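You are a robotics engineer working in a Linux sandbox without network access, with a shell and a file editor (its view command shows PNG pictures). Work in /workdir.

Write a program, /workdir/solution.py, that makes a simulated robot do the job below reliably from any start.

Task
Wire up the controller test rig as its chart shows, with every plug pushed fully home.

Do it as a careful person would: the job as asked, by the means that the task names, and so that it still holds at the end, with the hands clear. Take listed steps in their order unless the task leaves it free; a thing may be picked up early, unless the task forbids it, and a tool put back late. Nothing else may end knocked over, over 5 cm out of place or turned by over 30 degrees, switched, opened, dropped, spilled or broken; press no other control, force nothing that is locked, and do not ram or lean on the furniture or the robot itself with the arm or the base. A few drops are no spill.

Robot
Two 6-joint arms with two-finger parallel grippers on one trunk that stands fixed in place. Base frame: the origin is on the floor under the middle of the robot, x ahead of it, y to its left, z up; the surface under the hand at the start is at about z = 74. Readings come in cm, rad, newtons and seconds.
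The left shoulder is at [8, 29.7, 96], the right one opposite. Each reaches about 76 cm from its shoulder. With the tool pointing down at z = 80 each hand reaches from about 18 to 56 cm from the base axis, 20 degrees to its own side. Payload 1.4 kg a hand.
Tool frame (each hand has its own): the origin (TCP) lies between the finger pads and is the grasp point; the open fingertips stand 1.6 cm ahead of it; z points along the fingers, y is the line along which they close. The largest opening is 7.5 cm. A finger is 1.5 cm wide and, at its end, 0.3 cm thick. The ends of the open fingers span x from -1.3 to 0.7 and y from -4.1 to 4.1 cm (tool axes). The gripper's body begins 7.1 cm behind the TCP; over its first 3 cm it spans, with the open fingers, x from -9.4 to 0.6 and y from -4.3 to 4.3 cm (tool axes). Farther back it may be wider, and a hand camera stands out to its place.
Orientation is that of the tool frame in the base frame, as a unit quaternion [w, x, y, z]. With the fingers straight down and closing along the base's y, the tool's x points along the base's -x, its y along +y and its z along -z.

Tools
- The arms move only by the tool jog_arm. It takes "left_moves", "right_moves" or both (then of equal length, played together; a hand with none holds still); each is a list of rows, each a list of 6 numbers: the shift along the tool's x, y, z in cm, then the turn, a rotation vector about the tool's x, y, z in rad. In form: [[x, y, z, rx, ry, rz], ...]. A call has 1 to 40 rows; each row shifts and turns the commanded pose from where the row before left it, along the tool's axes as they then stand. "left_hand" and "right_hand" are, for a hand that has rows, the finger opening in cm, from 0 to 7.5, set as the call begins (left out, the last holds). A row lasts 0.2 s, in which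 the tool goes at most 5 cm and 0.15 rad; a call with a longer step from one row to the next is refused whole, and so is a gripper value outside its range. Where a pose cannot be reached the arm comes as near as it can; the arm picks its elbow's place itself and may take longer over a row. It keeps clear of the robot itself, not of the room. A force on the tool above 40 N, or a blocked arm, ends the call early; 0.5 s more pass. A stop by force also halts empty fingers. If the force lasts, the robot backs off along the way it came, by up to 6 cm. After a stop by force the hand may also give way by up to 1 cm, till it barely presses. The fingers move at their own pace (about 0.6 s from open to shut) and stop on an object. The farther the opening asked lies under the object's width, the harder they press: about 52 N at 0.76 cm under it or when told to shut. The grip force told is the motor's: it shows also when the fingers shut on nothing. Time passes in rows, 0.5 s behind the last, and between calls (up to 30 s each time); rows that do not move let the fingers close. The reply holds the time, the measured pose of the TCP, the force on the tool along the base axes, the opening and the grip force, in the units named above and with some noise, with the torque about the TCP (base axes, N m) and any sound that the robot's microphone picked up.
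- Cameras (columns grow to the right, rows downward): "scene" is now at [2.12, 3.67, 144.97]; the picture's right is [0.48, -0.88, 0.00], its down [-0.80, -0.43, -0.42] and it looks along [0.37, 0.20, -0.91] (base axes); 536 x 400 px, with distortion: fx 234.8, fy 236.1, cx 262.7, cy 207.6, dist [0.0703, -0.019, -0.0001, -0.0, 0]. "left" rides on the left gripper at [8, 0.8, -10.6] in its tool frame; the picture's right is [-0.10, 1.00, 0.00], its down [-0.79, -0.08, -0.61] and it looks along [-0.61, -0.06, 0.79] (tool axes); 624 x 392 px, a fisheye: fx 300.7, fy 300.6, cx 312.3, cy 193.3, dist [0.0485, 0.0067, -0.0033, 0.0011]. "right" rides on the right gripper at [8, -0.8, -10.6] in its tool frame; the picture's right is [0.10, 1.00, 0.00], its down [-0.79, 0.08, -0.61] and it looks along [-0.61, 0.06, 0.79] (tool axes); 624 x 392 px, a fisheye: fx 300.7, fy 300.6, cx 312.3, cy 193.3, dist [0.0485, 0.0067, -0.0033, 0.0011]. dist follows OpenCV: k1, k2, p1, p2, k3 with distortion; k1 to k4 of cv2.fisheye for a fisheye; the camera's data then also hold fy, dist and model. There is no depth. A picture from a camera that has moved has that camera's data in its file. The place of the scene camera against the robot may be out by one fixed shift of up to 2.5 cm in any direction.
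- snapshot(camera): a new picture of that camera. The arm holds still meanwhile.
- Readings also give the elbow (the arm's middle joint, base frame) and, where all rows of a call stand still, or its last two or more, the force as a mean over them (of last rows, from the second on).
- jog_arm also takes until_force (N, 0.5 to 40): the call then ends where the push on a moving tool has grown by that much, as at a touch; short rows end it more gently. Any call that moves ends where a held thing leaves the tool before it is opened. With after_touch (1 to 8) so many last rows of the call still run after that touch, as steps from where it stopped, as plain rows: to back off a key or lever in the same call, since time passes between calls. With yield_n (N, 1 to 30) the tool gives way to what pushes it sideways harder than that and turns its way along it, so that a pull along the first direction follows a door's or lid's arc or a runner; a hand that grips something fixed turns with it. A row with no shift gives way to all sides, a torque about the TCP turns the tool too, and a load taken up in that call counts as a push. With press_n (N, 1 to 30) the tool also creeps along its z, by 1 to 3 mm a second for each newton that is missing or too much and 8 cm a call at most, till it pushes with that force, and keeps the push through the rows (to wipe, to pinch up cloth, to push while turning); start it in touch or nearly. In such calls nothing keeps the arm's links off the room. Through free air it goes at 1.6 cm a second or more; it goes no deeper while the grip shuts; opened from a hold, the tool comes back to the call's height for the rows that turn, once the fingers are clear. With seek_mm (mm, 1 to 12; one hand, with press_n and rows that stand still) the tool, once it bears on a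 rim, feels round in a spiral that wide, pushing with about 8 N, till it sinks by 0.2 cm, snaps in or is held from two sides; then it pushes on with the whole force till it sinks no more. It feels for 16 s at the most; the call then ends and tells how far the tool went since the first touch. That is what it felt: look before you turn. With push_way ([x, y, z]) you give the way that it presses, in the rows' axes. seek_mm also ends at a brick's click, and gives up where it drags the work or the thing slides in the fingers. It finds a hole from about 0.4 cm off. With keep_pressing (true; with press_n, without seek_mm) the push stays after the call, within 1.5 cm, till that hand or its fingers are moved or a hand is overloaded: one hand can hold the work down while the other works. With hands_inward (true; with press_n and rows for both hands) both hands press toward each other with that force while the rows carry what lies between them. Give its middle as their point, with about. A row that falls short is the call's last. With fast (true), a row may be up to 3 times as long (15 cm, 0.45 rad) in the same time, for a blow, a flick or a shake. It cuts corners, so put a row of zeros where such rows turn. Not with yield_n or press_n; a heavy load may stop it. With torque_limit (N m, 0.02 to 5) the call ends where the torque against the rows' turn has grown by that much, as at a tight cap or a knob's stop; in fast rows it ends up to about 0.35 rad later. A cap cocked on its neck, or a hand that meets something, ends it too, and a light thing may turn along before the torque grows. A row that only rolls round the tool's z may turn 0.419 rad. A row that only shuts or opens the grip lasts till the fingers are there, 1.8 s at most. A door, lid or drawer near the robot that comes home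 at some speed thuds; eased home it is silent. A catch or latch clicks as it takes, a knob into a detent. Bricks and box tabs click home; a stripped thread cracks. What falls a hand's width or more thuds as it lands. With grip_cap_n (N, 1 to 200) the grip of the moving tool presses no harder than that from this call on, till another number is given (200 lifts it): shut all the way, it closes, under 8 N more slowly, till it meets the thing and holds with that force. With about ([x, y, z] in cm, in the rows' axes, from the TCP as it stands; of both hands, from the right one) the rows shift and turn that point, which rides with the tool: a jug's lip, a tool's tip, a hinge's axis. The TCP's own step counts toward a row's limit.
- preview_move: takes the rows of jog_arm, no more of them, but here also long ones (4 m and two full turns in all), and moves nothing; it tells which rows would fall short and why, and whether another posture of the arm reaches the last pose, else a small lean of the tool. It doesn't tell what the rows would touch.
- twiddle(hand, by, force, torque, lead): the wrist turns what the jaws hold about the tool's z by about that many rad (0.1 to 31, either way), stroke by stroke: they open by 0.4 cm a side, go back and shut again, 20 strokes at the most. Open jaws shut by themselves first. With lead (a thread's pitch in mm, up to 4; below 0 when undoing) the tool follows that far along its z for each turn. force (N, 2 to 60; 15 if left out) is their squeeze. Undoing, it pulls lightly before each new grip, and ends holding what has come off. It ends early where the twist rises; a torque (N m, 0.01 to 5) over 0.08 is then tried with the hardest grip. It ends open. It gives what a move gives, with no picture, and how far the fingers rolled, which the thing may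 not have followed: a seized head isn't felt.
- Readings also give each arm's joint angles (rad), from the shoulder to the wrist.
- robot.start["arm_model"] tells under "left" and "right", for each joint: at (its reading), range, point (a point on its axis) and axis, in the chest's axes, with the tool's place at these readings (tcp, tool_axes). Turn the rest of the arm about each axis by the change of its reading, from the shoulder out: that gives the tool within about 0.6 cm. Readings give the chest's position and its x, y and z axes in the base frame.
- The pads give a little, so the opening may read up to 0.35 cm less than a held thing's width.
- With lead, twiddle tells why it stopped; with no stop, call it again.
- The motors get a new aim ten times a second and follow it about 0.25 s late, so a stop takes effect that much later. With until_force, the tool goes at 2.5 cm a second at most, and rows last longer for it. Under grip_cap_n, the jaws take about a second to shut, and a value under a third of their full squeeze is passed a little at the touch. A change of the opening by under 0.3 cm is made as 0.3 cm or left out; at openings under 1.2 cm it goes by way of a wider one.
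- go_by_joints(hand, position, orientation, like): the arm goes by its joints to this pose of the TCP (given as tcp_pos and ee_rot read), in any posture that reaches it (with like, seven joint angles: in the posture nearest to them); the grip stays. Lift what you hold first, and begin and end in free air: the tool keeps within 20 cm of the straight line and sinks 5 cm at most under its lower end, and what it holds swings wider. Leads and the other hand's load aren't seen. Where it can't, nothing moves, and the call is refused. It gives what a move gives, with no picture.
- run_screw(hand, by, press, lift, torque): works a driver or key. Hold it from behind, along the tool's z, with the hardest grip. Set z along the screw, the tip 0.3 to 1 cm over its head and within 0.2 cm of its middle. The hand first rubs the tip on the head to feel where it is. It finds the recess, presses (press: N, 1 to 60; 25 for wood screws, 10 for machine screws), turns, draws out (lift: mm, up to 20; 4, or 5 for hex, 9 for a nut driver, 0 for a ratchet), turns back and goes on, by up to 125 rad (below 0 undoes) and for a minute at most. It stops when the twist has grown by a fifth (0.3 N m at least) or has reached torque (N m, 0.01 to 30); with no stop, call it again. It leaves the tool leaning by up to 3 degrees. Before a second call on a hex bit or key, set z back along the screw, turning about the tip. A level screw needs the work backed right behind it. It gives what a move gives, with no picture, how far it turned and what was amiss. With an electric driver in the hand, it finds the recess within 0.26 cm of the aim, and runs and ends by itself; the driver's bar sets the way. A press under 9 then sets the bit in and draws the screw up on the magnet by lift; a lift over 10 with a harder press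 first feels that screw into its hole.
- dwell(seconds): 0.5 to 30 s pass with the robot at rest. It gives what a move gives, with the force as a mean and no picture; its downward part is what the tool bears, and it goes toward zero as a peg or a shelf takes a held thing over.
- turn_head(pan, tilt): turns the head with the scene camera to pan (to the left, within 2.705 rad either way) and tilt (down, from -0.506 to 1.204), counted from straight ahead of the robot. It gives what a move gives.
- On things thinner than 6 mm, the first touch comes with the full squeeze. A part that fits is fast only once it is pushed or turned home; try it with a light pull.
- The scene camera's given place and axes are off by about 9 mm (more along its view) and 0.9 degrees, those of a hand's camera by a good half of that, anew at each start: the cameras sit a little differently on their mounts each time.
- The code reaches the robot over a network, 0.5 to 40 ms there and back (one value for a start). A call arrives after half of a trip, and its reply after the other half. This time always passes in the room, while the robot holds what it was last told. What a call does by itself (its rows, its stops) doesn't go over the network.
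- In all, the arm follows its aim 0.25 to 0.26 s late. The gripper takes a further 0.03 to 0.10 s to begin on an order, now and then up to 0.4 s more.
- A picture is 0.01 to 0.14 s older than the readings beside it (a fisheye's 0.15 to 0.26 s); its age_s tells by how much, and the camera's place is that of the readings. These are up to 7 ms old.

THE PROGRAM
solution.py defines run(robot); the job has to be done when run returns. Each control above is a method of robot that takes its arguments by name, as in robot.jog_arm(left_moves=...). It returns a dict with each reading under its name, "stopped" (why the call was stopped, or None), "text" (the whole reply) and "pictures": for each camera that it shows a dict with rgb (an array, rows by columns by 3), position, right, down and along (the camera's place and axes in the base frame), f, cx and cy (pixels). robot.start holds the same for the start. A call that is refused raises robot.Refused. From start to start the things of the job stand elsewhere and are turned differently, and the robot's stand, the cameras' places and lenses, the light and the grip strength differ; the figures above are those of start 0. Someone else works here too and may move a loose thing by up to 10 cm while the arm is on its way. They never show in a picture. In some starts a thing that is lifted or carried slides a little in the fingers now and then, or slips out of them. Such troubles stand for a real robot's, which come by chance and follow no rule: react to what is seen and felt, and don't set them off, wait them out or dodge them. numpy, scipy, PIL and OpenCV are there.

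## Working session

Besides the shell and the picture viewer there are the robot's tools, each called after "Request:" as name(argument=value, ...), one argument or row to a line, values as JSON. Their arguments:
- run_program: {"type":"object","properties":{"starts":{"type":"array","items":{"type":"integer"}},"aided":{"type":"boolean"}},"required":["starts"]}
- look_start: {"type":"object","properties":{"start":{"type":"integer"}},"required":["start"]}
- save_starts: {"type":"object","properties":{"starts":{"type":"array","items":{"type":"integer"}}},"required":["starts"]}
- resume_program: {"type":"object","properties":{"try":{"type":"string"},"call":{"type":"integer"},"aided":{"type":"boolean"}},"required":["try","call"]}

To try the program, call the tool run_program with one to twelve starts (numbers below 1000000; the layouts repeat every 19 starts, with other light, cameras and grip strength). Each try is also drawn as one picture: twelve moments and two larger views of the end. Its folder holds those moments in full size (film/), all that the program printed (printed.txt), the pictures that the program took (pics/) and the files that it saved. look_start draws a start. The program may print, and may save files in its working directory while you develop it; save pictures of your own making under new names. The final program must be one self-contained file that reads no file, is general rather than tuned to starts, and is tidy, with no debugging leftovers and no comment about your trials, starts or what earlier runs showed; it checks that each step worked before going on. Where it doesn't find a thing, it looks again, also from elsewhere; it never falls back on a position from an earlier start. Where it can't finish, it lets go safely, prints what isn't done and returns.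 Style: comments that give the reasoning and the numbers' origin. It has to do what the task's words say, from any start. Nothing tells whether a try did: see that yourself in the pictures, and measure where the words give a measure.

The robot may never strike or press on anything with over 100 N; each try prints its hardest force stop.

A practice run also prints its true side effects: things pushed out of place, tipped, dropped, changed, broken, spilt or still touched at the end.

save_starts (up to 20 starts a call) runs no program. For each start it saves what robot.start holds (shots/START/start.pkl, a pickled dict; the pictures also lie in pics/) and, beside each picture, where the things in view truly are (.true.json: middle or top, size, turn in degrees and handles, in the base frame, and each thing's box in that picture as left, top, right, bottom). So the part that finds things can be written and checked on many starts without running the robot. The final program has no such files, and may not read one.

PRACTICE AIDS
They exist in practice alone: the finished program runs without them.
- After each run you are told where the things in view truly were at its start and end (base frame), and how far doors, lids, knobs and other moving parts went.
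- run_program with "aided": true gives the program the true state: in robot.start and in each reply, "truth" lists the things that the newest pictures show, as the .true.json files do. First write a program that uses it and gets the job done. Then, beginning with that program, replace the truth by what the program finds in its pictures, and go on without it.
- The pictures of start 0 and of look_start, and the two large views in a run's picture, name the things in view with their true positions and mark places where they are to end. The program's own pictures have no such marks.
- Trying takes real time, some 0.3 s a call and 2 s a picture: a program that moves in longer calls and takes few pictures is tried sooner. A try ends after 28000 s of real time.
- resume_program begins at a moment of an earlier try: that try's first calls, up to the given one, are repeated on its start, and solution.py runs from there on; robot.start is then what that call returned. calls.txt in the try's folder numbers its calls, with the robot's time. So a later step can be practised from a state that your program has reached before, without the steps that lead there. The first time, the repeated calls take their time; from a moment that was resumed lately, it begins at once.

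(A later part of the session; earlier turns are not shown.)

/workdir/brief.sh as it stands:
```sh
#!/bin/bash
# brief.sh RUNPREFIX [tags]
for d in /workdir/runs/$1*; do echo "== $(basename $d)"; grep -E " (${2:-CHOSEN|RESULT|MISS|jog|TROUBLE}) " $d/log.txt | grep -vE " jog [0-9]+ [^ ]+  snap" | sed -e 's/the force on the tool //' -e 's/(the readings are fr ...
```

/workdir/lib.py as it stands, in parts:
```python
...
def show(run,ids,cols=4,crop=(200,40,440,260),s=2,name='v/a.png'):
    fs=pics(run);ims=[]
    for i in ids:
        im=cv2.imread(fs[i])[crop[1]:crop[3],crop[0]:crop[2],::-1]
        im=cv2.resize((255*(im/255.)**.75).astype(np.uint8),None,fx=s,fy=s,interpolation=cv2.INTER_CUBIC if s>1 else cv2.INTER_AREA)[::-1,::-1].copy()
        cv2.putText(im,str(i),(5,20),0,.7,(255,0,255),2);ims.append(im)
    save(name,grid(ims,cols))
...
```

Request:
run_program(
  starts=[28,31,32,33,34,36,37,44],
)

```text
start 28: the program ran to its end; ended at 1380 s after 902 calls; force stops 1, the hardest at 44 N; side effects: none; picture: runs/026_start28/film.png
truly, at the start (base frame, cm): green lead middle [29.1, 30.7, 74.3]; green audio plug middle [34.9, 40.9, 74.5], turned -51.0 degrees; green audio plug middle [40.7, 34.2, 74.5], turned -54.0 degrees; yellow lead middle [27.5, 22.3, 74.3]; yellow slim data plug middle [39.0, 25.5, 74.5], turned -95.0 degrees; yellow wide data plug middle [37.4, 16.2, 74.5], turned -99.0 degrees; red lead middle [27.4, 6.3, 74.2]; red barrel plug middle [37.8, 11.9, 74.6], turned -84.0 degrees; red barrel plug middle [38.6, 2.8, 74.6], turned -84.0 degrees; blue lead middle [30.9, -5.4, 74.2]; blue video plug middle [42.0, -1.4, 74.6], turned -93.0 degrees; blue video plug middle [41.5, -10.6, 74.6], turned -93.0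 degrees; door lever middle [8.9, 52.2, 102.1], turned to -0.0 degrees (shut 0.0, open 40.0); stick module carton middle [37.0, -28.6, 75.0], turned -90.0 degrees; battery carton middle [46.0, -28.6, 74.9], turned -90.0 degrees; spares box left side middle [29.0, -37.2, 74.1], turned to 0.0 degrees (shut 90.0, open 0.0)
truly, at the end (base frame, cm): green lead middle [38.0, 30.5, 75.9]; green audio plug middle [47.1, 38.0, 77.2], turned -90.0 degrees; green audio plug middle [47.1, 23.7, 77.2], turned -91.0 degrees; yellow lead middle [34.0, 20.3, 75.1]; yellow slim data plug middle [40.5, 29.1, 75.0], turned -110.0 degrees; yellow wide data plug middle [46.8, 14.5, 77.2], turned -90.0 degrees; red lead middle [36.2, 3.8, 75.6]; red barrel plug middle [46.9, 9.9, 77.2], turned -90.0 degrees; red barrel plug middle [46.9, -2.1, 77.2], turned -90.0 degrees; blue lead middle [36.4, -2.7, 75.5]; blue video plug middle [46.7, 5.2, 77.2], turned -89.0 degrees; blue video plug middle [46.8, -10.5, 77.2], turned -90.0 degrees; stick module carton middle [37.0, -28.6, 75.0], turned -90.0 degrees; battery carton middle [46.0, -28.6, 74.9], turned -90.0 degrees; spares box left back ear middle [37.3, -37.2, 74.1], turned to 0.0 degrees (shut 90.0, open 0.0); spares box left side middle [29.0, -37.2, 74.1], turned to 0.0 degrees (shut 90.0, open 0.0)
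truly, parts that move: door lever turns from 0 (shut) to 40 (open) degrees: -0 at the start, -0 to -0 on the way, -0 at the end; spares box left side turns from 90 (shut) to 0 (open) degrees: 0 at the start, 0 to 0 on the way, 0 at the end; spares box left back ear turns from 90 (shut) to 0 (open) degrees: 0 at the start, 0 to 0 on the way, 0 at the end; spares box left lid wing turns from 90 (shut) to 0 (open) degrees: 0 at the start, 0 to 0 on the way, 0 at the end
yellow lead: the plug is no longer where it was seen
yellow lead: the fingers did not shut on the plug alone
yellow lead: the plug is no longer where it was seen
yellow lead: the fingers did not shut on the plug alone
yellow lead: the plug is no longer where it was seen
yellow lead: the fingers did not shut on the plug alone
yellow lead: the plug is no longer where it was seen
yellow lead: the plug is no longer where it was seen
yellow lead: the plug is no longer where it was seen
yellow lead: the plug is no longer where it was seen
yellow lead: the fingers did not shut on the plug alone
yellow lead: the plug is no longer where it was seen
yellow lead: the fingers did not shut on the plug alone
yellow lead: the plug is no longer where it was seen
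yellow lead: the fingers did not shut on the plug alone
yellow lead: the fingers did not shut on the plug alone
yellow lead: the fingers did not shut on the plug alone
yellow lead: the plug is no longer where it was seen
Not done: no plug is home in DATA

start 31: the program ran to its end; ended at 728 s after 477 calls; force stops 0; side effects: none; picture: runs/026_start31/film.png
truly, at the start (base frame, cm): green lead middle [31.0, 40.4, 74.2]; green audio plug middle [38.9, 49.5, 74.5], turned -63.0 degrees; green audio plug middle [43.0, 41.3, 74.5], turned -63.0 degrees; yellow lead middle [28.6, 29.5, 74.4]; yellow slim data plug middle [39.4, 35.0, 74.5], turned -80.0 degrees; yellow wide data plug middle [39.2, 26.1, 74.5], turned -82.0 degrees; red lead middle [30.3, 20.3, 74.3]; red barrel plug middle [42.0, 18.3, 74.6], turned -121.0 degrees; red barrel plug middle [37.1, 10.8, 74.6], turned -121.0 degrees; blue lead middle [32.5, 4.7, 74.2]; blue video plug middle [43.2, 9.8, 74.6], turned -87.0 degrees; blue video plug middle [43.6, 0.6, 74.6], turned -87.0 degrees; spares box middle [29.0, -38.0, 74.1], turned -90.0 degrees; spares box back wall middle [37.3, -38.0, 74.1], turned to -0.0 degrees (shut 90.0, open 0.0); spares box left side middle [29.0, -27.2, 74.1], turned to 0.0 degrees (shut 90.0, open 0.0); spares box left back ear middle [37.3, -27.2, 74.1], turned to 0.0 degrees (shut 90.0, open 0.0)
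truly, at the end (base frame, cm): green lead middle [36.4, 40.8, 75.6]; green audio plug middle [47.1, 48.0, 77.2], turned -90.0 degrees; green audio plug middle [47.1, 33.7, 77.2], turned -90.0 degrees; yellow lead middle [36.6, 33.1, 75.7]; yellow slim data plug middle [46.7, 41.7, 77.2], turned -89.0 degrees; yellow wide data plug middle [46.8, 24.5, 77.2], turned -89.0 degrees; red lead middle [36.2, 14.1, 75.6]; red barrel plug middle [46.9, 19.9, 77.2], turned -90.0 degrees; red barrel plug middle [46.9, 7.9, 77.2], turned -90.0 degrees; blue lead middle [36.5, 7.4, 75.6]; blue video plug middle [46.8, 15.2, 77.2], turned -89.0 degrees; blue video plug middle [46.8, -0.5, 77.2], turned -90.0 degrees; stick module carton middle [37.0, -18.6, 75.0], turned -90.0 degrees; battery carton middle [46.0, -18.6, 74.9], turned -90.0 degrees; spares box left back ear middle [37.3, -27.2, 74.1], turned to 0.0 degrees (shut 90.0, open 0.0); spares box left side middle [29.0, -27.2, 74.1], turned to 0.0 degrees (shut 90.0, open 0.0)
truly, parts that move: spares box back wall turns from 90 (shut) to 0 (open) degrees: -0 at the start, -0 to -0 on the way, -0 at the end; spares box left side turns from 90 (shut) to 0 (open) degrees: 0 at the start, 0 to 0 on the way, 0 at the end; spares box left back ear turns from 90 (shut) to 0 (open) degrees: 0 at the start, 0 to 0 on the way, 0 at the end; door lever turns from 0 (shut) to 40 (open) degrees: -0 at the start, -0 to -0 on the way, -0 at the end; spares box left lid wing turns from 90 (shut) to 0 (open) degrees: 0 at the start, 0 to 0 on the way, 0 at the end
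All plugs are home.

start 32: the program ran to its end; ended at 674 s after 440 calls; force stops 0; side effects: none; picture: runs/026_start32/film.png
truly, at the start (base frame, cm): green lead middle [25.1, 37.2, 74.2]; green audio plug middle [36.8, 40.3, 74.5], turned -98.0 degrees; green audio plug middle [35.5, 31.2, 74.5], turned -98.0 degrees; yellow lead middle [32.4, 20.4, 74.2]; yellow slim data plug middle [42.2, 26.8, 74.5], turned -80.0 degrees; yellow wide data plug middle [43.9, 17.8, 74.5], turned -80.0 degrees; red lead middle [27.2, 15.0, 74.4]; red barrel plug middle [38.9, 13.9, 74.6], turned -118.0 degrees; red barrel plug middle [34.6, 5.6, 74.6], turned -120.0 degrees; blue lead middle [26.7, -8.2, 74.2]; blue video plug middle [36.0, -0.9, 74.6], turned -75.0 degrees; blue video plug middle [38.3, -9.8, 74.6], turned -75.0 degrees; door lever middle [8.9, 52.2, 102.1], turned to -0.0 degrees (shut 0.0, open 40.0); stick module carton middle [37.0, -28.6, 75.0], turned -90.0 degrees; battery carton middle [46.0, -28.6, 74.9], turned -90.0 degrees; spares box left side middle [29.0, -37.2, 74.1], turned to 0.0 degrees (shut 90.0, open 0.0)
truly, at the end (base frame, cm): green lead middle [36.4, 30.8, 75.6]; green audio plug middle [47.1, 38.0, 77.2], turned -90.0 degrees; green audio plug middle [47.1, 23.7, 77.2], turned -90.0 degrees; yellow lead middle [36.7, 23.1, 75.5]; yellow slim data plug middle [46.7, 31.7, 77.2], turned -90.0 degrees; yellow wide data plug middle [46.8, 14.5, 77.2], turned -90.0 degrees; red lead middle [36.2, 3.7, 75.6]; red barrel plug middle [46.9, 9.9, 77.2], turned -90.0 degrees; red barrel plug middle [46.9, -2.1, 77.2], turned -90.0 degrees; blue lead middle [36.5, -2.6, 75.4]; blue video plug middle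 [46.8, 5.3, 77.1], turned -90.0 degrees; blue video plug middle [46.8, -10.5, 77.2], turned -91.0 degrees; stick module carton middle [37.0, -28.6, 75.0], turned -90.0 degrees; battery carton middle [46.0, -28.6, 74.9], turned -90.0 degrees; door lever middle [8.9, 52.2, 102.1], turned to -0.0 degrees (shut 0.0, open 40.0); spares box left back ear middle [37.3, -37.2, 74.1], turned to 0.0 degrees (shut 90.0, open 0.0)
truly, parts that move: door lever turns from 0 (shut) to 40 (open) degrees: -0 at the start, -0 to -0 on the way, -0 at the end; spares box left side turns from 90 (shut) to 0 (open) degrees: 0 at the start, 0 to 0 on the way, 0 at the end; spares box left back ear turns from 90 (shut) to 0 (open) degrees: 0 at the start, 0 to 0 on the way, 0 at the end; spares box left lid wing turns from 90 (shut) to 0 (open) degrees: 0 at the start, 0 to 0 on the way, 0 at the end
All plugs are home.

start 33: the program ran to its end; ended at 774 s after 525 calls; force stops 0; side effects: none; picture: runs/026_start33/film.png
truly, at the start (base frame, cm): green lead middle [31.7, 40.3, 74.2]; green audio plug middle [43.5, 42.3, 74.5], turned -103.0 degrees; green audio plug middle [41.5, 33.3, 74.5], turned -103.0 degrees; yellow lead middle [25.6, 21.7, 74.4]; yellow slim data plug middle [36.9, 26.3, 74.5], turned -90.0 degrees; yellow wide data plug middle [35.8, 16.7, 74.6], turned -89.0 degrees; red lead middle [32.5, 15.2, 74.2]; red barrel plug middle [43.7, 19.1, 74.6], turned -94.0 degrees; red barrel plug middle [43.1, 10.0, 74.6], turned -94.0 degrees; blue lead middle [29.4, -12.1, 74.2]; blue video plug middle [37.1, -3.2, 74.6], turned -64.0 degrees; blue video plug middle [41.1, -11.5, 74.6], turned -64.0 degrees; door lever middle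 [8.9, 52.2, 102.1], turned to -0.0 degrees (shut 0.0, open 40.0); stick module carton middle [37.0, -28.6, 75.0], turned -90.0 degrees; battery carton middle [46.0, -28.6, 74.9], turned -90.0 degrees; spares box left side middle [29.0, -37.2, 74.1], turned to 0.0 degrees (shut 90.0, open 0.0)
truly, at the end (base frame, cm): green lead middle [36.4, 30.8, 75.6]; green audio plug middle [47.1, 38.0, 77.2], turned -90.0 degrees; green audio plug middle [47.1, 23.7, 77.2], turned -90.0 degrees; yellow lead middle [36.7, 23.1, 75.5]; yellow slim data plug middle [46.7, 31.7, 77.2], turned -89.0 degrees; yellow wide data plug middle [46.8, 14.5, 77.1], turned -89.0 degrees; red lead middle [36.2, 4.0, 75.7]; red barrel plug middle [46.9, 9.9, 77.2], turned -90.0 degrees; red barrel plug middle [46.9, -2.1, 77.2], turned -90.0 degrees; blue lead middle [36.5, -2.6, 75.5]; blue video plug middle [46.8, 5.3, 77.2], turned -89.0 degrees; blue video plug middle [46.8, -10.5, 77.2], turned -90.0 degrees; stick module carton middle [37.0, -28.6, 75.0], turned -90.0 degrees; battery carton middle [46.0, -28.6, 74.9], turned -90.0 degrees; door lever middle [8.9, 52.2, 102.1], turned to -0.0 degrees (shut 0.0, open 40.0); spares box left back ear middle [37.3, -37.2, 74.1], turned to 0.0 degrees (shut 90.0, open 0.0)
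truly, parts that move: door lever turns from 0 (shut) to 40 (open) degrees: -0 at the start, -0 to -0 on the way, -0 at the end; spares box left side turns from 90 (shut) to 0 (open) degrees: 0 at the start, 0 to 0 on the way, 0 at the end; spares box left back ear turns from 90 (shut) to 0 (open) degrees: 0 at the start, 0 to 0 on the way, 0 at the end; spares box left lid wing turns from 90 (shut) to 0 (open) degrees: 0 at the start, 0 to 0 on the way, 0 at the end
All plugs are home.

start 34: the program ran to its end; ended at 704 s after 467 calls; force stops 0; side effects: none; picture: runs/026_start34/film.png
truly, at the start (base frame, cm): green lead middle [24.5, 22.9, 74.3]; green audio plug middle [33.2, 31.2, 74.5], turned -68.0 degrees; green audio plug middle [36.4, 23.4, 74.6], turned -66.0 degrees; yellow lead middle [30.0, 23.7, 74.3]; yellow slim data plug middle [40.9, 27.5, 74.5], turned -94.0 degrees; yellow wide data plug middle [40.6, 18.3, 74.5], turned -92.0 degrees; red lead middle [26.8, 11.3, 74.2]; red barrel plug middle [38.5, 12.9, 74.6], turned -105.0 degrees; red barrel plug middle [36.1, 4.0, 74.6], turned -105.0 degrees; blue lead middle [31.4, -6.0, 74.2]; blue video plug middle [42.8, -2.8, 74.6], turned -97.0 degrees; blue video plug middle [41.6, -11.9, 74.6], turned -97.0 degrees; door lever middle [8.9, 52.2, 102.1], turned to -0.0 degrees (shut 0.0, open 40.0); stick module carton middle [37.0, -28.6, 75.0], turned -90.0 degrees; battery carton middle [46.0, -28.6, 74.9], turned -90.0 degrees; spares box left side middle [29.0, -37.2, 74.1], turned to 0.0 degrees (shut 90.0, open 0.0)
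truly, at the end (base frame, cm): green lead middle [36.3, 30.7, 75.7]; green audio plug middle [47.0, 38.0, 77.2], turned -90.0 degrees; green audio plug middle [47.0, 23.7, 77.2], turned -90.0 degrees; yellow lead middle [36.6, 23.0, 75.5]; yellow slim data plug middle [46.7, 31.7, 77.2], turned -89.0 degrees; yellow wide data plug middle [46.8, 14.5, 77.1], turned -91.0 degrees; red lead middle [36.2, 3.8, 75.7]; red barrel plug middle [46.9, 9.9, 77.2], turned -90.0 degrees; red barrel plug middle [46.9, -2.1, 77.2], turned -90.0 degrees; blue lead middle [36.5, -2.6, 75.5]; blue video plug middle [46.8, 5.3, 77.2], turned -89.0 degrees; blue video plug middle [46.8, -10.5, 77.2], turned -91.0 degrees; stick module carton middle [37.0, -28.6, 75.0], turned -90.0 degrees; battery carton middle [46.0, -28.6, 74.9], turned -90.0 degrees; door lever middle [8.9, 52.2, 102.1], turned to -0.0 degrees (shut 0.0, open 40.0); spares box left back ear middle [37.3, -37.2, 74.1], turned to 0.0 degrees (shut 90.0, open 0.0)
truly, parts that move: door lever turns from 0 (shut) to 40 (open) degrees: -0 at the start, -0 to -0 on the way, -0 at the end; spares box left side turns from 90 (shut) to 0 (open) degrees: 0 at the start, 0 to 0 on the way, 0 at the end; spares box left back ear turns from 90 (shut) to 0 (open) degrees: 0 at the start, 0 to 0 on the way, 0 at the end; spares box left lid wing turns from 90 (shut) to 0 (open) degrees: 0 at the start, 0 to 0 on the way, 0 at the end
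green lead: with this grip the hand would meet the rig
All plugs are home.

start 36: the program ran to its end; ended at 710 s after 499 calls; force stops 0; side effects: none; picture: runs/026_start36/film.png
truly, at the start (base frame, cm): green lead middle [25.8, 31.9, 74.2]; green audio plug middle [36.4, 37.6, 74.5], turned -84.0 degrees; green audio plug middle [37.3, 28.5, 74.5], turned -84.0 degrees; yellow lead middle [23.7, 17.5, 74.2]; yellow slim data plug middle [35.8, 23.5, 74.5], turned -75.0 degrees; yellow wide data plug middle [32.9, 13.2, 74.5], turned -83.0 degrees; red lead middle [26.5, 6.2, 74.2]; red barrel plug middle [36.8, 8.8, 74.6], turned -105.0 degrees; red barrel plug middle [37.8, 0.9, 74.6], turned -96.0 degrees; blue lead middle [30.7, -7.0, 74.2]; blue video plug middle [42.5, -6.7, 74.6], turned -112.0 degrees; blue video plug middle [39.2, -15.2, 74.6], turned -112.0 degrees; door lever middle [8.9, 52.2, 102.1], turned to -0.0 degrees (shut 0.0, open 40.0); stick module carton middle [37.0, -28.6, 75.0], turned -90.0 degrees; battery carton middle [46.0, -28.6, 74.9], turned -90.0 degrees; spares box left side middle [29.0, -37.2, 74.1], turned to 0.0 degrees (shut 90.0, open 0.0)
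truly, at the end (base frame, cm): green lead middle [36.4, 30.9, 75.7]; green audio plug middle [47.1, 38.0, 77.2], turned -90.0 degrees; green audio plug middle [47.1, 23.7, 77.2], turned -90.0 degrees; yellow lead middle [36.6, 22.9, 75.7]; yellow slim data plug middle [46.7, 31.7, 77.2], turned -90.0 degrees; yellow wide data plug middle [46.8, 14.5, 77.2], turned -91.0 degrees; red lead middle [36.2, 3.8, 75.5]; red barrel plug middle [46.9, 9.9, 77.2], turned -90.0 degrees; red barrel plug middle [46.9, -2.1, 77.2], turned -90.0 degrees; blue lead middle [36.5, -2.6, 75.7]; blue video plug middle [46.8, 5.3, 77.2], turned -90.0 degrees; blue video plug middle [46.8, -10.5, 77.2], turned -90.0 degrees; stick module carton middle [37.0, -28.6, 75.0], turned -90.0 degrees; battery carton middle [46.0, -28.6, 74.9], turned -90.0 degrees; door lever middle [8.9, 52.2, 102.1], turned to -0.0 degrees (shut 0.0, open 40.0); spares box left back ear middle [37.3, -37.2, 74.1], turned to 0.0 degrees (shut 90.0, open 0.0)
truly, parts that move: door lever turns from 0 (shut) to 40 (open) degrees: -0 at the start, -0 to -0 on the way, -0 at the end; spares box left side turns from 90 (shut) to 0 (open) degrees: 0 at the start, 0 to 0 on the way, 0 at the end; spares box left back ear turns from 90 (shut) to 0 (open) degrees: 0 at the start, 0 to 0 on the way, 0 at the end; spares box left lid wing turns from 90 (shut) to 0 (open) degrees: 0 at the start, 0 to 0 on the way, 0 at the end
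yellow lead: with this grip the hand would meet the rig
All plugs are home.

start 37: the program ran to its end; ended at 589 s after 389 calls; force stops 0; side effects: none; picture: runs/026_start37/film.png
truly, at the start (base frame, cm): green lead middle [24.9, 32.6, 74.4]; green audio plug middle [36.2, 37.3, 74.5], turned -89.0 degrees; green audio plug middle [35.8, 27.7, 74.5], turned -91.0 degrees; yellow lead middle [30.5, 25.5, 74.2]; yellow slim data plug middle [42.0, 27.7, 74.5], turned -106.0 degrees; yellow wide data plug middle [40.0, 18.5, 74.5], turned -103.0 degrees; red lead middle [28.7, 1.9, 74.2]; red barrel plug middle [38.1, 9.2, 74.6], turned -75.0 degrees; red barrel plug middle [40.4, 0.3, 74.6], turned -75.0 degrees; blue lead middle [31.3, -9.0, 74.2]; blue video plug middle [42.1, -4.3, 74.6], turned -90.0 degrees; blue video plug middle [42.1, -13.5, 74.6], turned -90.0 degrees; door lever middle [8.9, 52.2, 102.1], turned to -0.0 degrees (shut 0.0, open 40.0); stick module carton middle [37.0, -28.6, 75.0], turned -90.0 degrees; battery carton middle [46.0, -28.6, 74.9], turned -90.0 degrees; spares box left side middle [29.0, -37.2, 74.1], turned to 0.0 degrees (shut 90.0, open 0.0)
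truly, at the end (base frame, cm): green lead middle [36.4, 30.8, 75.6]; green audio plug middle [47.1, 38.0, 77.2], turned -90.0 degrees; green audio plug middle [47.1, 23.7, 77.2], turned -90.0 degrees; yellow lead middle [36.7, 23.1, 75.5]; yellow slim data plug middle [46.7, 31.7, 77.2], turned -90.0 degrees; yellow wide data plug middle [46.8, 14.5, 77.1], turned -89.0 degrees; red lead middle [36.2, 4.0, 75.6]; red barrel plug middle [46.9, 9.9, 77.2], turned -90.0 degrees; red barrel plug middle [46.9, -2.1, 77.2], turned -90.0 degrees; blue lead middle [36.5, -2.7, 75.7]; blue video plug middle [46.8, 5.3, 77.2], turned -89.0 degrees; blue video plug middle [46.8, -10.5, 77.2], turned -90.0 degrees; stick module carton middle [37.0, -28.6, 75.0], turned -90.0 degrees; battery carton middle [46.0, -28.6, 74.9], turned -90.0 degrees; door lever middle [8.9, 52.2, 102.1], turned to -0.0 degrees (shut 0.0, open 40.0); spares box left back ear middle [37.3, -37.2, 74.1], turned to 0.0 degrees (shut 90.0, open 0.0)
truly, parts that move: door lever turns from 0 (shut) to 40 (open) degrees: -0 at the start, -0 to -0 on the way, -0 at the end; spares box left side turns from 90 (shut) to 0 (open) degrees: 0 at the start, 0 to 0 on the way, 0 at the end; spares box left back ear turns from 90 (shut) to 0 (open) degrees: 0 at the start, 0 to 0 on the way, 0 at the end; spares box left lid wing turns from 90 (shut) to 0 (open) degrees: 0 at the start, 0 to 0 on the way, 0 at the end
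All plugs are home.

start 44: the program ran to its end; ended at 656 s after 433 calls; force stops 0; side effects: none; picture: runs/026_start44/film.png
truly, at the start (base frame, cm): green lead middle [29.2, 37.3, 74.2]; green audio plug middle [39.3, 43.9, 74.5], turned -79.0 degrees; green audio plug middle [41.0, 34.9, 74.5], turned -79.0 degrees; yellow lead middle [30.4, 22.4, 74.2]; yellow slim data plug middle [39.1, 30.2, 74.5], turned -71.0 degrees; yellow wide data plug middle [42.2, 21.5, 74.5], turned -71.0 degrees; red lead middle [29.4, 6.7, 74.2]; red barrel plug middle [38.1, 14.6, 74.6], turned -71.0 degrees; red barrel plug middle [41.2, 5.9, 74.6], turned -71.0 degrees; blue lead middle [31.3, -6.0, 74.2]; blue video plug middle [40.9, 0.9, 74.6], turned -77.0 degrees; blue video plug middle [42.9, -8.0, 74.6], turned -77.0 degrees; door lever middle [8.9, 57.2, 102.1], turned to -0.0 degrees (shut 0.0, open 40.0); stick module carton middle [37.0, -23.6, 75.0], turned -90.0 degrees; battery carton middle [46.0, -23.6, 74.9], turned -90.0 degrees; spares box left side middle [29.0, -32.2, 74.1], turned to 0.0 degrees (shut 90.0, open 0.0)
truly, at the end (base frame, cm): green lead middle [36.4, 35.9, 75.6]; green audio plug middle [47.1, 43.0, 77.2], turned -90.0 degrees; green audio plug middle [47.1, 28.7, 77.2], turned -90.0 degrees; yellow lead middle [36.6, 28.2, 75.7]; yellow slim data plug middle [46.7, 36.7, 77.2], turned -90.0 degrees; yellow wide data plug middle [46.8, 19.5, 77.2], turned -90.0 degrees; red lead middle [36.2, 9.1, 75.6]; red barrel plug middle [46.9, 14.9, 77.2], turned -90.0 degrees; red barrel plug middle [46.9, 2.9, 77.2], turned -91.0 degrees; blue lead middle [36.5, 2.4, 75.7]; blue video plug middle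 [46.8, 10.3, 77.2], turned -90.0 degrees; blue video plug middle [46.8, -5.5, 77.2], turned -91.0 degrees; stick module carton middle [37.0, -23.6, 75.0], turned -90.0 degrees; battery carton middle [46.0, -23.6, 74.9], turned -90.0 degrees; door lever middle [8.9, 57.2, 102.1], turned to -0.0 degrees (shut 0.0, open 40.0); spares box left back ear middle [37.3, -32.2, 74.1], turned to 0.0 degrees (shut 90.0, open 0.0)
truly, parts that move: door lever turns from 0 (shut) to 40 (open) degrees: -0 at the start, -0 to -0 on the way, -0 at the end; spares box left side turns from 90 (shut) to 0 (open) degrees: 0 at the start, 0 to 0 on the way, 0 at the end; spares box left back ear turns from 90 (shut) to 0 (open) degrees: 0 at the start, 0 to 0 on the way, 0 at the end; spares box left front ear turns from 90 (shut) to 0 (open) degrees: -0 at the start, -0 to -0 on the way, -0 at the end; spares box left lid wing turns from 90 (shut) to 0 (open) degrees: 0 at the start, 0 to 0 on the way, 0 at the end
All plugs are home.
```

```bash
cd /workdir && W=130 ./brief.sh 026 "MISS|jog|TROUBLE|SHORT"; for d in runs/026*; do echo $d $(grep -c CHOSEN $d/log.txt) $(grep -c RESULT $d/log.txt) $(grep -h "chart" $d/log.txt | sed 's/.*\] \[//'); done
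```

```text
== 026_start28
662 l #177 TROUBLE the plug is no longer where it was seen
701 l #186 TROUBLE the fingers did not shut on the plug alone
832 l #220 TROUBLE the plug is no longer where it was seen
874 l #231 TROUBLE the fingers did not shut on the plug alone
899 l #236 TROUBLE the plug is no longer where it was seen
938 l #246 TROUBLE the fingers did not shut on the plug alone
975 l #254 TROUBLE the plug is no longer where it was seen
1009 l #262 TROUBLE the plug is no longer where it was seen
1032 l #267 TROUBLE the plug is no longer where it was seen
1055 l #272 TROUBLE the plug is no longer where it was seen
1098 l #283 TROUBLE the fingers did not shut on the plug alone
1123 l #288 TROUBLE the plug is no longer where it was seen
1168 l #300 TROUBLE the fingers did not shut on the plug alone
1194 l #305 TROUBLE the plug is no longer where it was seen
1232 l #314 TROUBLE the fingers did not shut on the plug alone
1271 l #323 TROUBLE the fingers did not shut on the plug alone
1310 l #333 TROUBLE the fingers did not shut on the plug alone
1359 l #346 jog 15 None stopped in row 2 (left hand): passed its limit at 44 N  None [-2.7  0.6 16.3] [ 0.62 -1.66  0.26] [-8.27 1
1376 l #349 TROUBLE the plug is no longer where it was seen
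== 026_start31
322 l #88 SHORT -0.17198400884049392
== 026_start32
== 026_start33
== 026_start34
544 l #151 TROUBLE with this grip the hand would meet the rig
== 026_start36
492 l #139 TROUBLE with this grip the hand would meet the rig
== 026_start37
== 026_start44
runs/026_start28 30 7 1.64 1.85]
runs/026_start31 10 9 1.64 1.86]
runs/026_start32 9 8 1.61 1.87]
runs/026_start33 12 8 1.55 1.86]
runs/026_start34 10 8 1.62 1.85]
runs/026_start36 10 8 1.62 1.88]
runs/026_start37 8 8 1.53 1.86]
runs/026_start44 9 8 1.62 1.86]
```

```bash
cd /workdir && grep -E " (CHOSEN|SURVEY|order|RESULT|TROUBLE|gap) " runs/026_start28/log.txt | cut -c1-215 | head -52; cat tops.sh; ./tops.sh 026_start28 0 1 2 3 4 5 6 7 8 9 10 11
```

```text
37 l #10 SURVEY 0 [18, 20] audio(-6.4,20.1,+36) barrel(-8.2,-11.6,+5) audio(-12.3,26.8,+39) barrel(-9.1,-2.4,+6) video(-4.8,-15.9,-3) slim(-7.7,10.9,-5) video(-5.3,-25.1,-5) wide(-9.4,1.6,-9)
37 l #10 order HEADSET:0.0+0.0+10.8 AUDIO:5.2+0.0+11.5 DATA:2.7+0.0+13.7g PAD 2:0.0+0.0+9.7 POWER:0.0+0.0+9.7 12 V:3.5+0.0+14.5 VIDEO:3.8+0.0+5.9 IN:0.0+0.0+17.4
37 l #10 CHOSEN barrel 12 V cost 9.3 room 2.08 False shed 0.0 22 1.9 0 False [-11.    -6.56  32.62]
62 l #15 gap 1.04 1.17
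77 l #21 SURVEY 0 [17, 19] audio(-6.4,20.1,+36) audio(-12.3,26.8,+40) barrel(-11.0,-6.6,+31) video(-4.8,-15.9,-2) barrel(-9.1,-2.5,+5) slim(-7.7,10.9,-4) wide(-9.4,1.7,-8) video(-5.3,-25.1,-5)
77 l #21 order HEADSET:0.0+0.0+5.4 AUDIO:5.2+0.0+6.4 DATA:2.6+0.0+8.2g PAD 2:0.0+0.0+4.6 POWER:2.8+0.0+16.8 12 V:3.4+0.0+14.4 VIDEO:0.6+0.0+5.7 IN:0.0+0.0+4.4
80 r #21 CHOSEN video IN cost 4.4 room 3.00 False shed 0.0 40 1.9 0 False 
102 r #25 gap 1.99 2.07
145 r #39 RESULT IN snap 22 [0.03 0.05 0.01] [ 0.8  0.7 -1.4]
154 l #41 SURVEY 0 [17, 19] audio(-6.4,20.0,+36) audio(-12.3,26.8,+39) barrel(-11.0,-6.6,+31) barrel(-9.1,-2.4,+6) video(-4.8,-15.8,-0) slim(-7.7,10.9,-4) wide(-9.4,1.7,-9)
154 l #41 order HEADSET:0.0+0.0+5.6 AUDIO:5.2+0.0+6.4 DATA:2.7+0.0+8.5g PAD 2:0.0+0.0+4.7 POWER:2.6+0.0+17.1 12 V:3.6+0.0+14.5 VIDEO:0.0+0.0+4.5
154 l #41 CHOSEN video VIDEO cost 4.5 room 3.00 False shed 0.0 40 1.9 0 False 
176 l #45 gap 1.98 2.07
216 l #58 RESULT VIDEO snap 19 [-0.22 -0.01  0.03] [-4.8 -0.3 -1.7]
224 l #60 SURVEY 0 [17, 18] audio(-6.5,20.1,+36) audio(-12.3,26.8,+40) barrel(-11.0,-6.6,+31) barrel(-9.1,-2.5,+6) slim(-7.7,10.9,-5) wide(-9.4,1.6,-8)
224 l #60 order HEADSET:0.0+0.0+5.5 AUDIO:5.2+0.0+6.5 DATA:2.6+0.0+8.3g PAD 2:0.0+0.0+4.7 POWER:2.5+0.0+14.4 12 V:0.0+0.1+4.4
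224 l #60 CHOSEN barrel 12 V cost 4.6 room 2.22 False shed 0.0 40 2.2 0 False 
250 l #65 gap 1.04 1.17
290 l #78 RESULT 12 V snap 19 [0.04 0.   0.04] [-4.3  1.9 -4. ]
298 l #80 SURVEY 0 [16, 17] audio(-6.4,20.1,+36) audio(-12.3,26.8,+39) barrel(-8.9,-1.9,+33) slim(-7.7,10.9,-5) wide(-9.4,1.6,-9)
298 l #80 order HEADSET:0.0+0.0+5.3 AUDIO:5.2+0.0+6.4 DATA:2.5+0.0+8.4g PAD 2:0.3+0.0+4.7 POWER:0.0+0.0+4.4b
298 l #80 CHOSEN barrel POWER cost 4.4 room 3.00 False shed 0.0 40 1.9 0 False 
326 l #86 gap 1.03 1.17
364 l #98 RESULT POWER snap 22 [0.06 0.03 0.02] [-1.9  0.9 -3.8]
372 l #100 SURVEY 0 [16] wide(-9.4,1.7,-8) audio(-6.5,20.2,+37) slim(-7.7,11.0,-5) audio(-12.4,26.9,+40)
372 l #100 order HEADSET:0.0+0.1+5.0y AUDIO:5.4+0.0+5.9 DATA:2.4+0.0+7.8g PAD 2:0.0+0.0+4.2
372 l #100 CHOSEN wide PAD 2 cost 4.2 room 3.00 False shed 0.0 40 1.9 0 False 
392 l #104 gap 1.58 1.66
433 l #117 RESULT PAD 2 snap 22 [-0.05 -0.05 -0.01] [-2.2 -1.1 -4.1]
440 l #119 SURVEY 0 [15] audio(-6.5,20.4,+47) audio(-12.8,26.7,+49) slim(-5.9,12.1,+6)
440 l #119 order HEADSET:0.0+1.5+4.7y AUDIO:0.8+1.1+3.3 DATA:0.1+0.0+6.2g
440 l #119 CHOSEN audio AUDIO cost 4.1 room 3.00 False shed 0.0 40 1.9 0 False 
464 l #124 gap 0.93 1.05
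510 l #138 RESULT AUDIO snap 22 [0.01 0.01 0.05] [-0.9 -1.1 -3. ]
517 l #140 SURVEY 0 [14, 14] audio(-14.4,24.0,+55) slim(-3.1,9.7,+21)
517 l #140 order HEADSET:4.0+2.6+11.1 DATA:0.0+11.1+2.6
517 l #140 CHOSEN audio HEADSET cost 15.1 room 3.00 False shed 0.0 40 1.9 0 False 
549 l #147 gap 0.93 1.05
584 l #158 RESULT HEADSET snap 19 [-0.06 -0.02  0.09] [-4.2 -0.9 -0.4]
591 l #160 SURVEY 0 [12, 14] slim(-3.0,8.8,-3)
591 l #160 order DATA:0.0+11.2+0.0g
591 l #160 CHOSEN slim DATA cost 23.8 room -1.34 True shed 3.5 32 1.9 0 False [-5.   16.36 39.1 ]
623 l #167 gap 1.27 1.35
640 l #173 SURVEY 0 [13, 14] slim(-4.0,11.4,-3)
640 l #173 order DATA:0.0+5.3+0.0yg
640 l #173 CHOSEN slim DATA cost 26.3 room -1.34 True shed 2.6 22 1.9 0 False [-5.   17.45 39.36]
662 l #177 TROUBLE the plug is no longer where it was seen
676 l #181 SURVEY 1 [12, 14, 14, 14] slim(-3.4,13.2,-11)
676 l #181 order DATA:0.0+0.3+0.0yg
676 l #181 CHOSEN slim DATA cost 11.5 room 1.31 False shed 5.2 22 7 0 False [-5.   17.59 35.19]
701 l #186 gap 0.0 0.42
701 l #186 TROUBLE the fingers did not shut on the plug alone
#!/bin/bash
# tops.sh RUN i j k ... : selected top views, 3 per row
python - "$@" <<'PY'
import cv2,sys,numpy as np,glob
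ims=[]
for a in sys.argv[1:]:
    if 'start' in a: top=cv2.imread(glob.glob('/workdir/runs/%s/tops.png'%a)[0]);continue
    i=int(a);ims.append(top[i//3*306:i//3*306+280,i%3*666:i%3*666+666].copy());cv2.putText(ims[-1],a,(3,275),0,.6,(0,255,255),1)
ims+=[ims[0]*0]*(-len(ims)%3)
cv2.imwrite('/workdir/v/a.png',np.vstack([np.hstack(ims[i:i+3]) for i in range(0,len(ims),3)]))
PY
```

View /workdir/v/a.png

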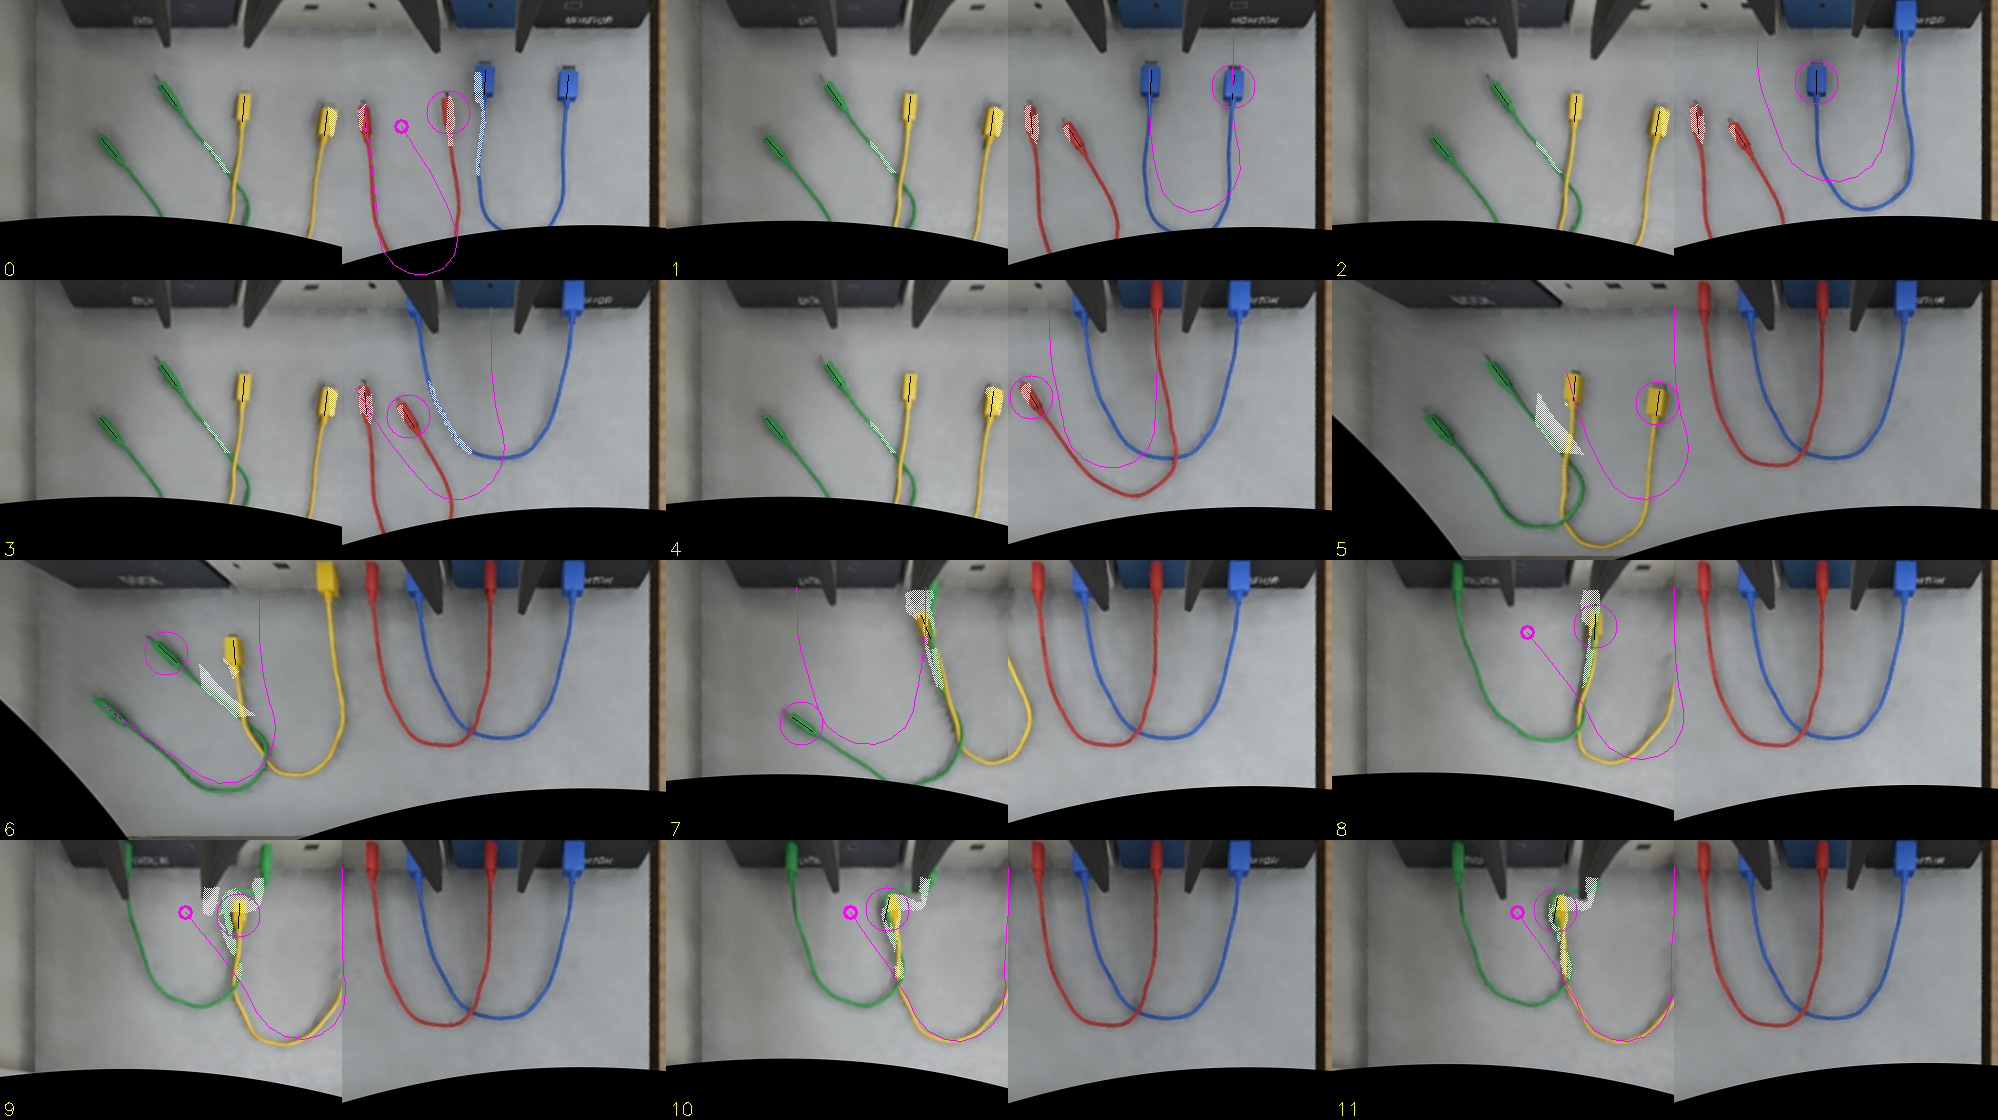

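```bash
cd /workdir && grep -E " (CHOSEN|SURVEY|TROUBLE|gap) " runs/026_start28/log.txt | awk '$1>701' | cut -c1-125 | sed 's/TROUBLE the//; s/CHOSEN slim DATA//' | head -48;  python - <<'E'
from lib import *
show('026_start28',[163,168,169,171,175,176,177,185,186,219,230,349],cols=4,crop=(200,60,440,280),s=2)
E
```

```text
717 l #190 SURVEY 1 [11, 14, 14, 14] slim(-3.4,13.0,-10)
717 l #190  cost 13.6 room 0.91 False shed 5.3 8 7 0 False [-5.   17.43 34.95]
755 l #200 gap 0.29 0.42
772 l #206 SURVEY 0 [12, 14] slim(-5.0,12.9,-27)
772 l #206  cost 17.3 room 0.91 False shed 5.6 8 7 0 False [-11.     6.93   2.19]
803 l #213 gap 0.17 0.42
821 l #219 SURVEY 0 [11, 14] slim(-9.8,9.5,+1)
821 l #219  cost 15.2 room -0.09 False shed 0.0 40 1.6 0 False 
832 l #220  plug is no longer where it was seen
846 l #224 SURVEY 1 [13, 14, 14, 14] slim(-9.9,9.5,-0)
846 l #224  cost 17.8 room 0.66 False shed 0.0 8 0.7 0 False [-5.   17.07 40.94]
874 l #231 gap 0.89 1.35
874 l #231  fingers did not shut on the plug alone
890 l #235 SURVEY 1 [11, 14, 14, 14] slim(-10.1,9.9,-3)
890 l #235  cost 23.4 room 0.34 False shed 0.0 22 0.7 0 False [-11.     7.11   7.73]
899 l #236  plug is no longer where it was seen
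914 l #240 SURVEY 1 [12, 14, 14, 13] slim(-10.1,9.9,-2)
914 l #240  cost 24.5 room 0.58 False shed 0.0 8 0.7 0 False [-11.     7.11   7.77]
938 l #246 gap 0.87 1.35
938 l #246  fingers did not shut on the plug alone
955 l #250 SURVEY 1 [12, 14, 14, 14] slim(-10.1,10.1,-4)
955 l #250  cost 35.2 room -0.99 True shed 3.8 40 2.2 0 False 
975 l #254  plug is no longer where it was seen
990 l #258 SURVEY 1 [13, 14, 14, 15] slim(-10.2,10.1,-5)
990 l #258  cost 37.5 room -0.69 True shed 3.5 22 1.9 0 False [-5.   16.93 40.18]
1009 l #262  plug is no longer where it was seen
1024 l #266 SURVEY 1 [12, 14, 14, 15] slim(-10.2,10.1,-5)
1024 l #266  cost 38.8 room -0.29 True shed 0.0 22 1.3 0 False [-5.   16.91 40.15]
1032 l #267  plug is no longer where it was seen
1046 l #271 SURVEY 1 [12, 14, 14, 14] slim(-10.2,10.1,-5)
1046 l #271  cost 37.0 room 0.21 False shed 0.0 22 0.7 0 False [-5.   16.88 40.11]
1055 l #272  plug is no longer where it was seen
1070 l #276 SURVEY 1 [12, 14, 16, 14] slim(-10.2,10.2,-5)
1070 l #276  cost 37.7 room 0.34 False shed 0.0 8 0.7 0 False [-5.   16.97 40.23]
1098 l #283 gap 0.89 1.35
1098 l #283  fingers did not shut on the plug alone
1114 l #287 SURVEY 1 [11, 14, 14, 14] slim(-10.3,10.3,-5)
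1114 l #287  cost 41.9 room -0.99 True shed 4.2 22 2.6 0 False [-5.   17.09 40.43]
1123 l #288  plug is no longer where it was seen
1138 l #292 SURVEY 1 [13, 14, 14, 14] slim(-10.3,10.3,-5)
1138 l #292  cost 43.1 room -0.69 True shed 3.5 8 1.9 0 False [-5.   17.11 40.46]
1168 l #300 gap 0.91 1.35
1168 l #300  fingers did not shut on the plug alone
1184 l #304 SURVEY 1 [11, 14, 15, 15] slim(-10.6,10.2,-9)
1184 l #304  cost 44.4 room -0.49 True shed 2.9 8 1.3 0 False [-5.   16.97 40.12]
1194 l #305  plug is no longer where it was seen
1208 l #309 SURVEY 1 [13, 14, 14, 15] slim(-10.6,10.2,-9)
1208 l #309  cost 45.4 room -0.79 True shed 4.2 8 2.6 0 False [-5.   16.97 40.1 ]
```

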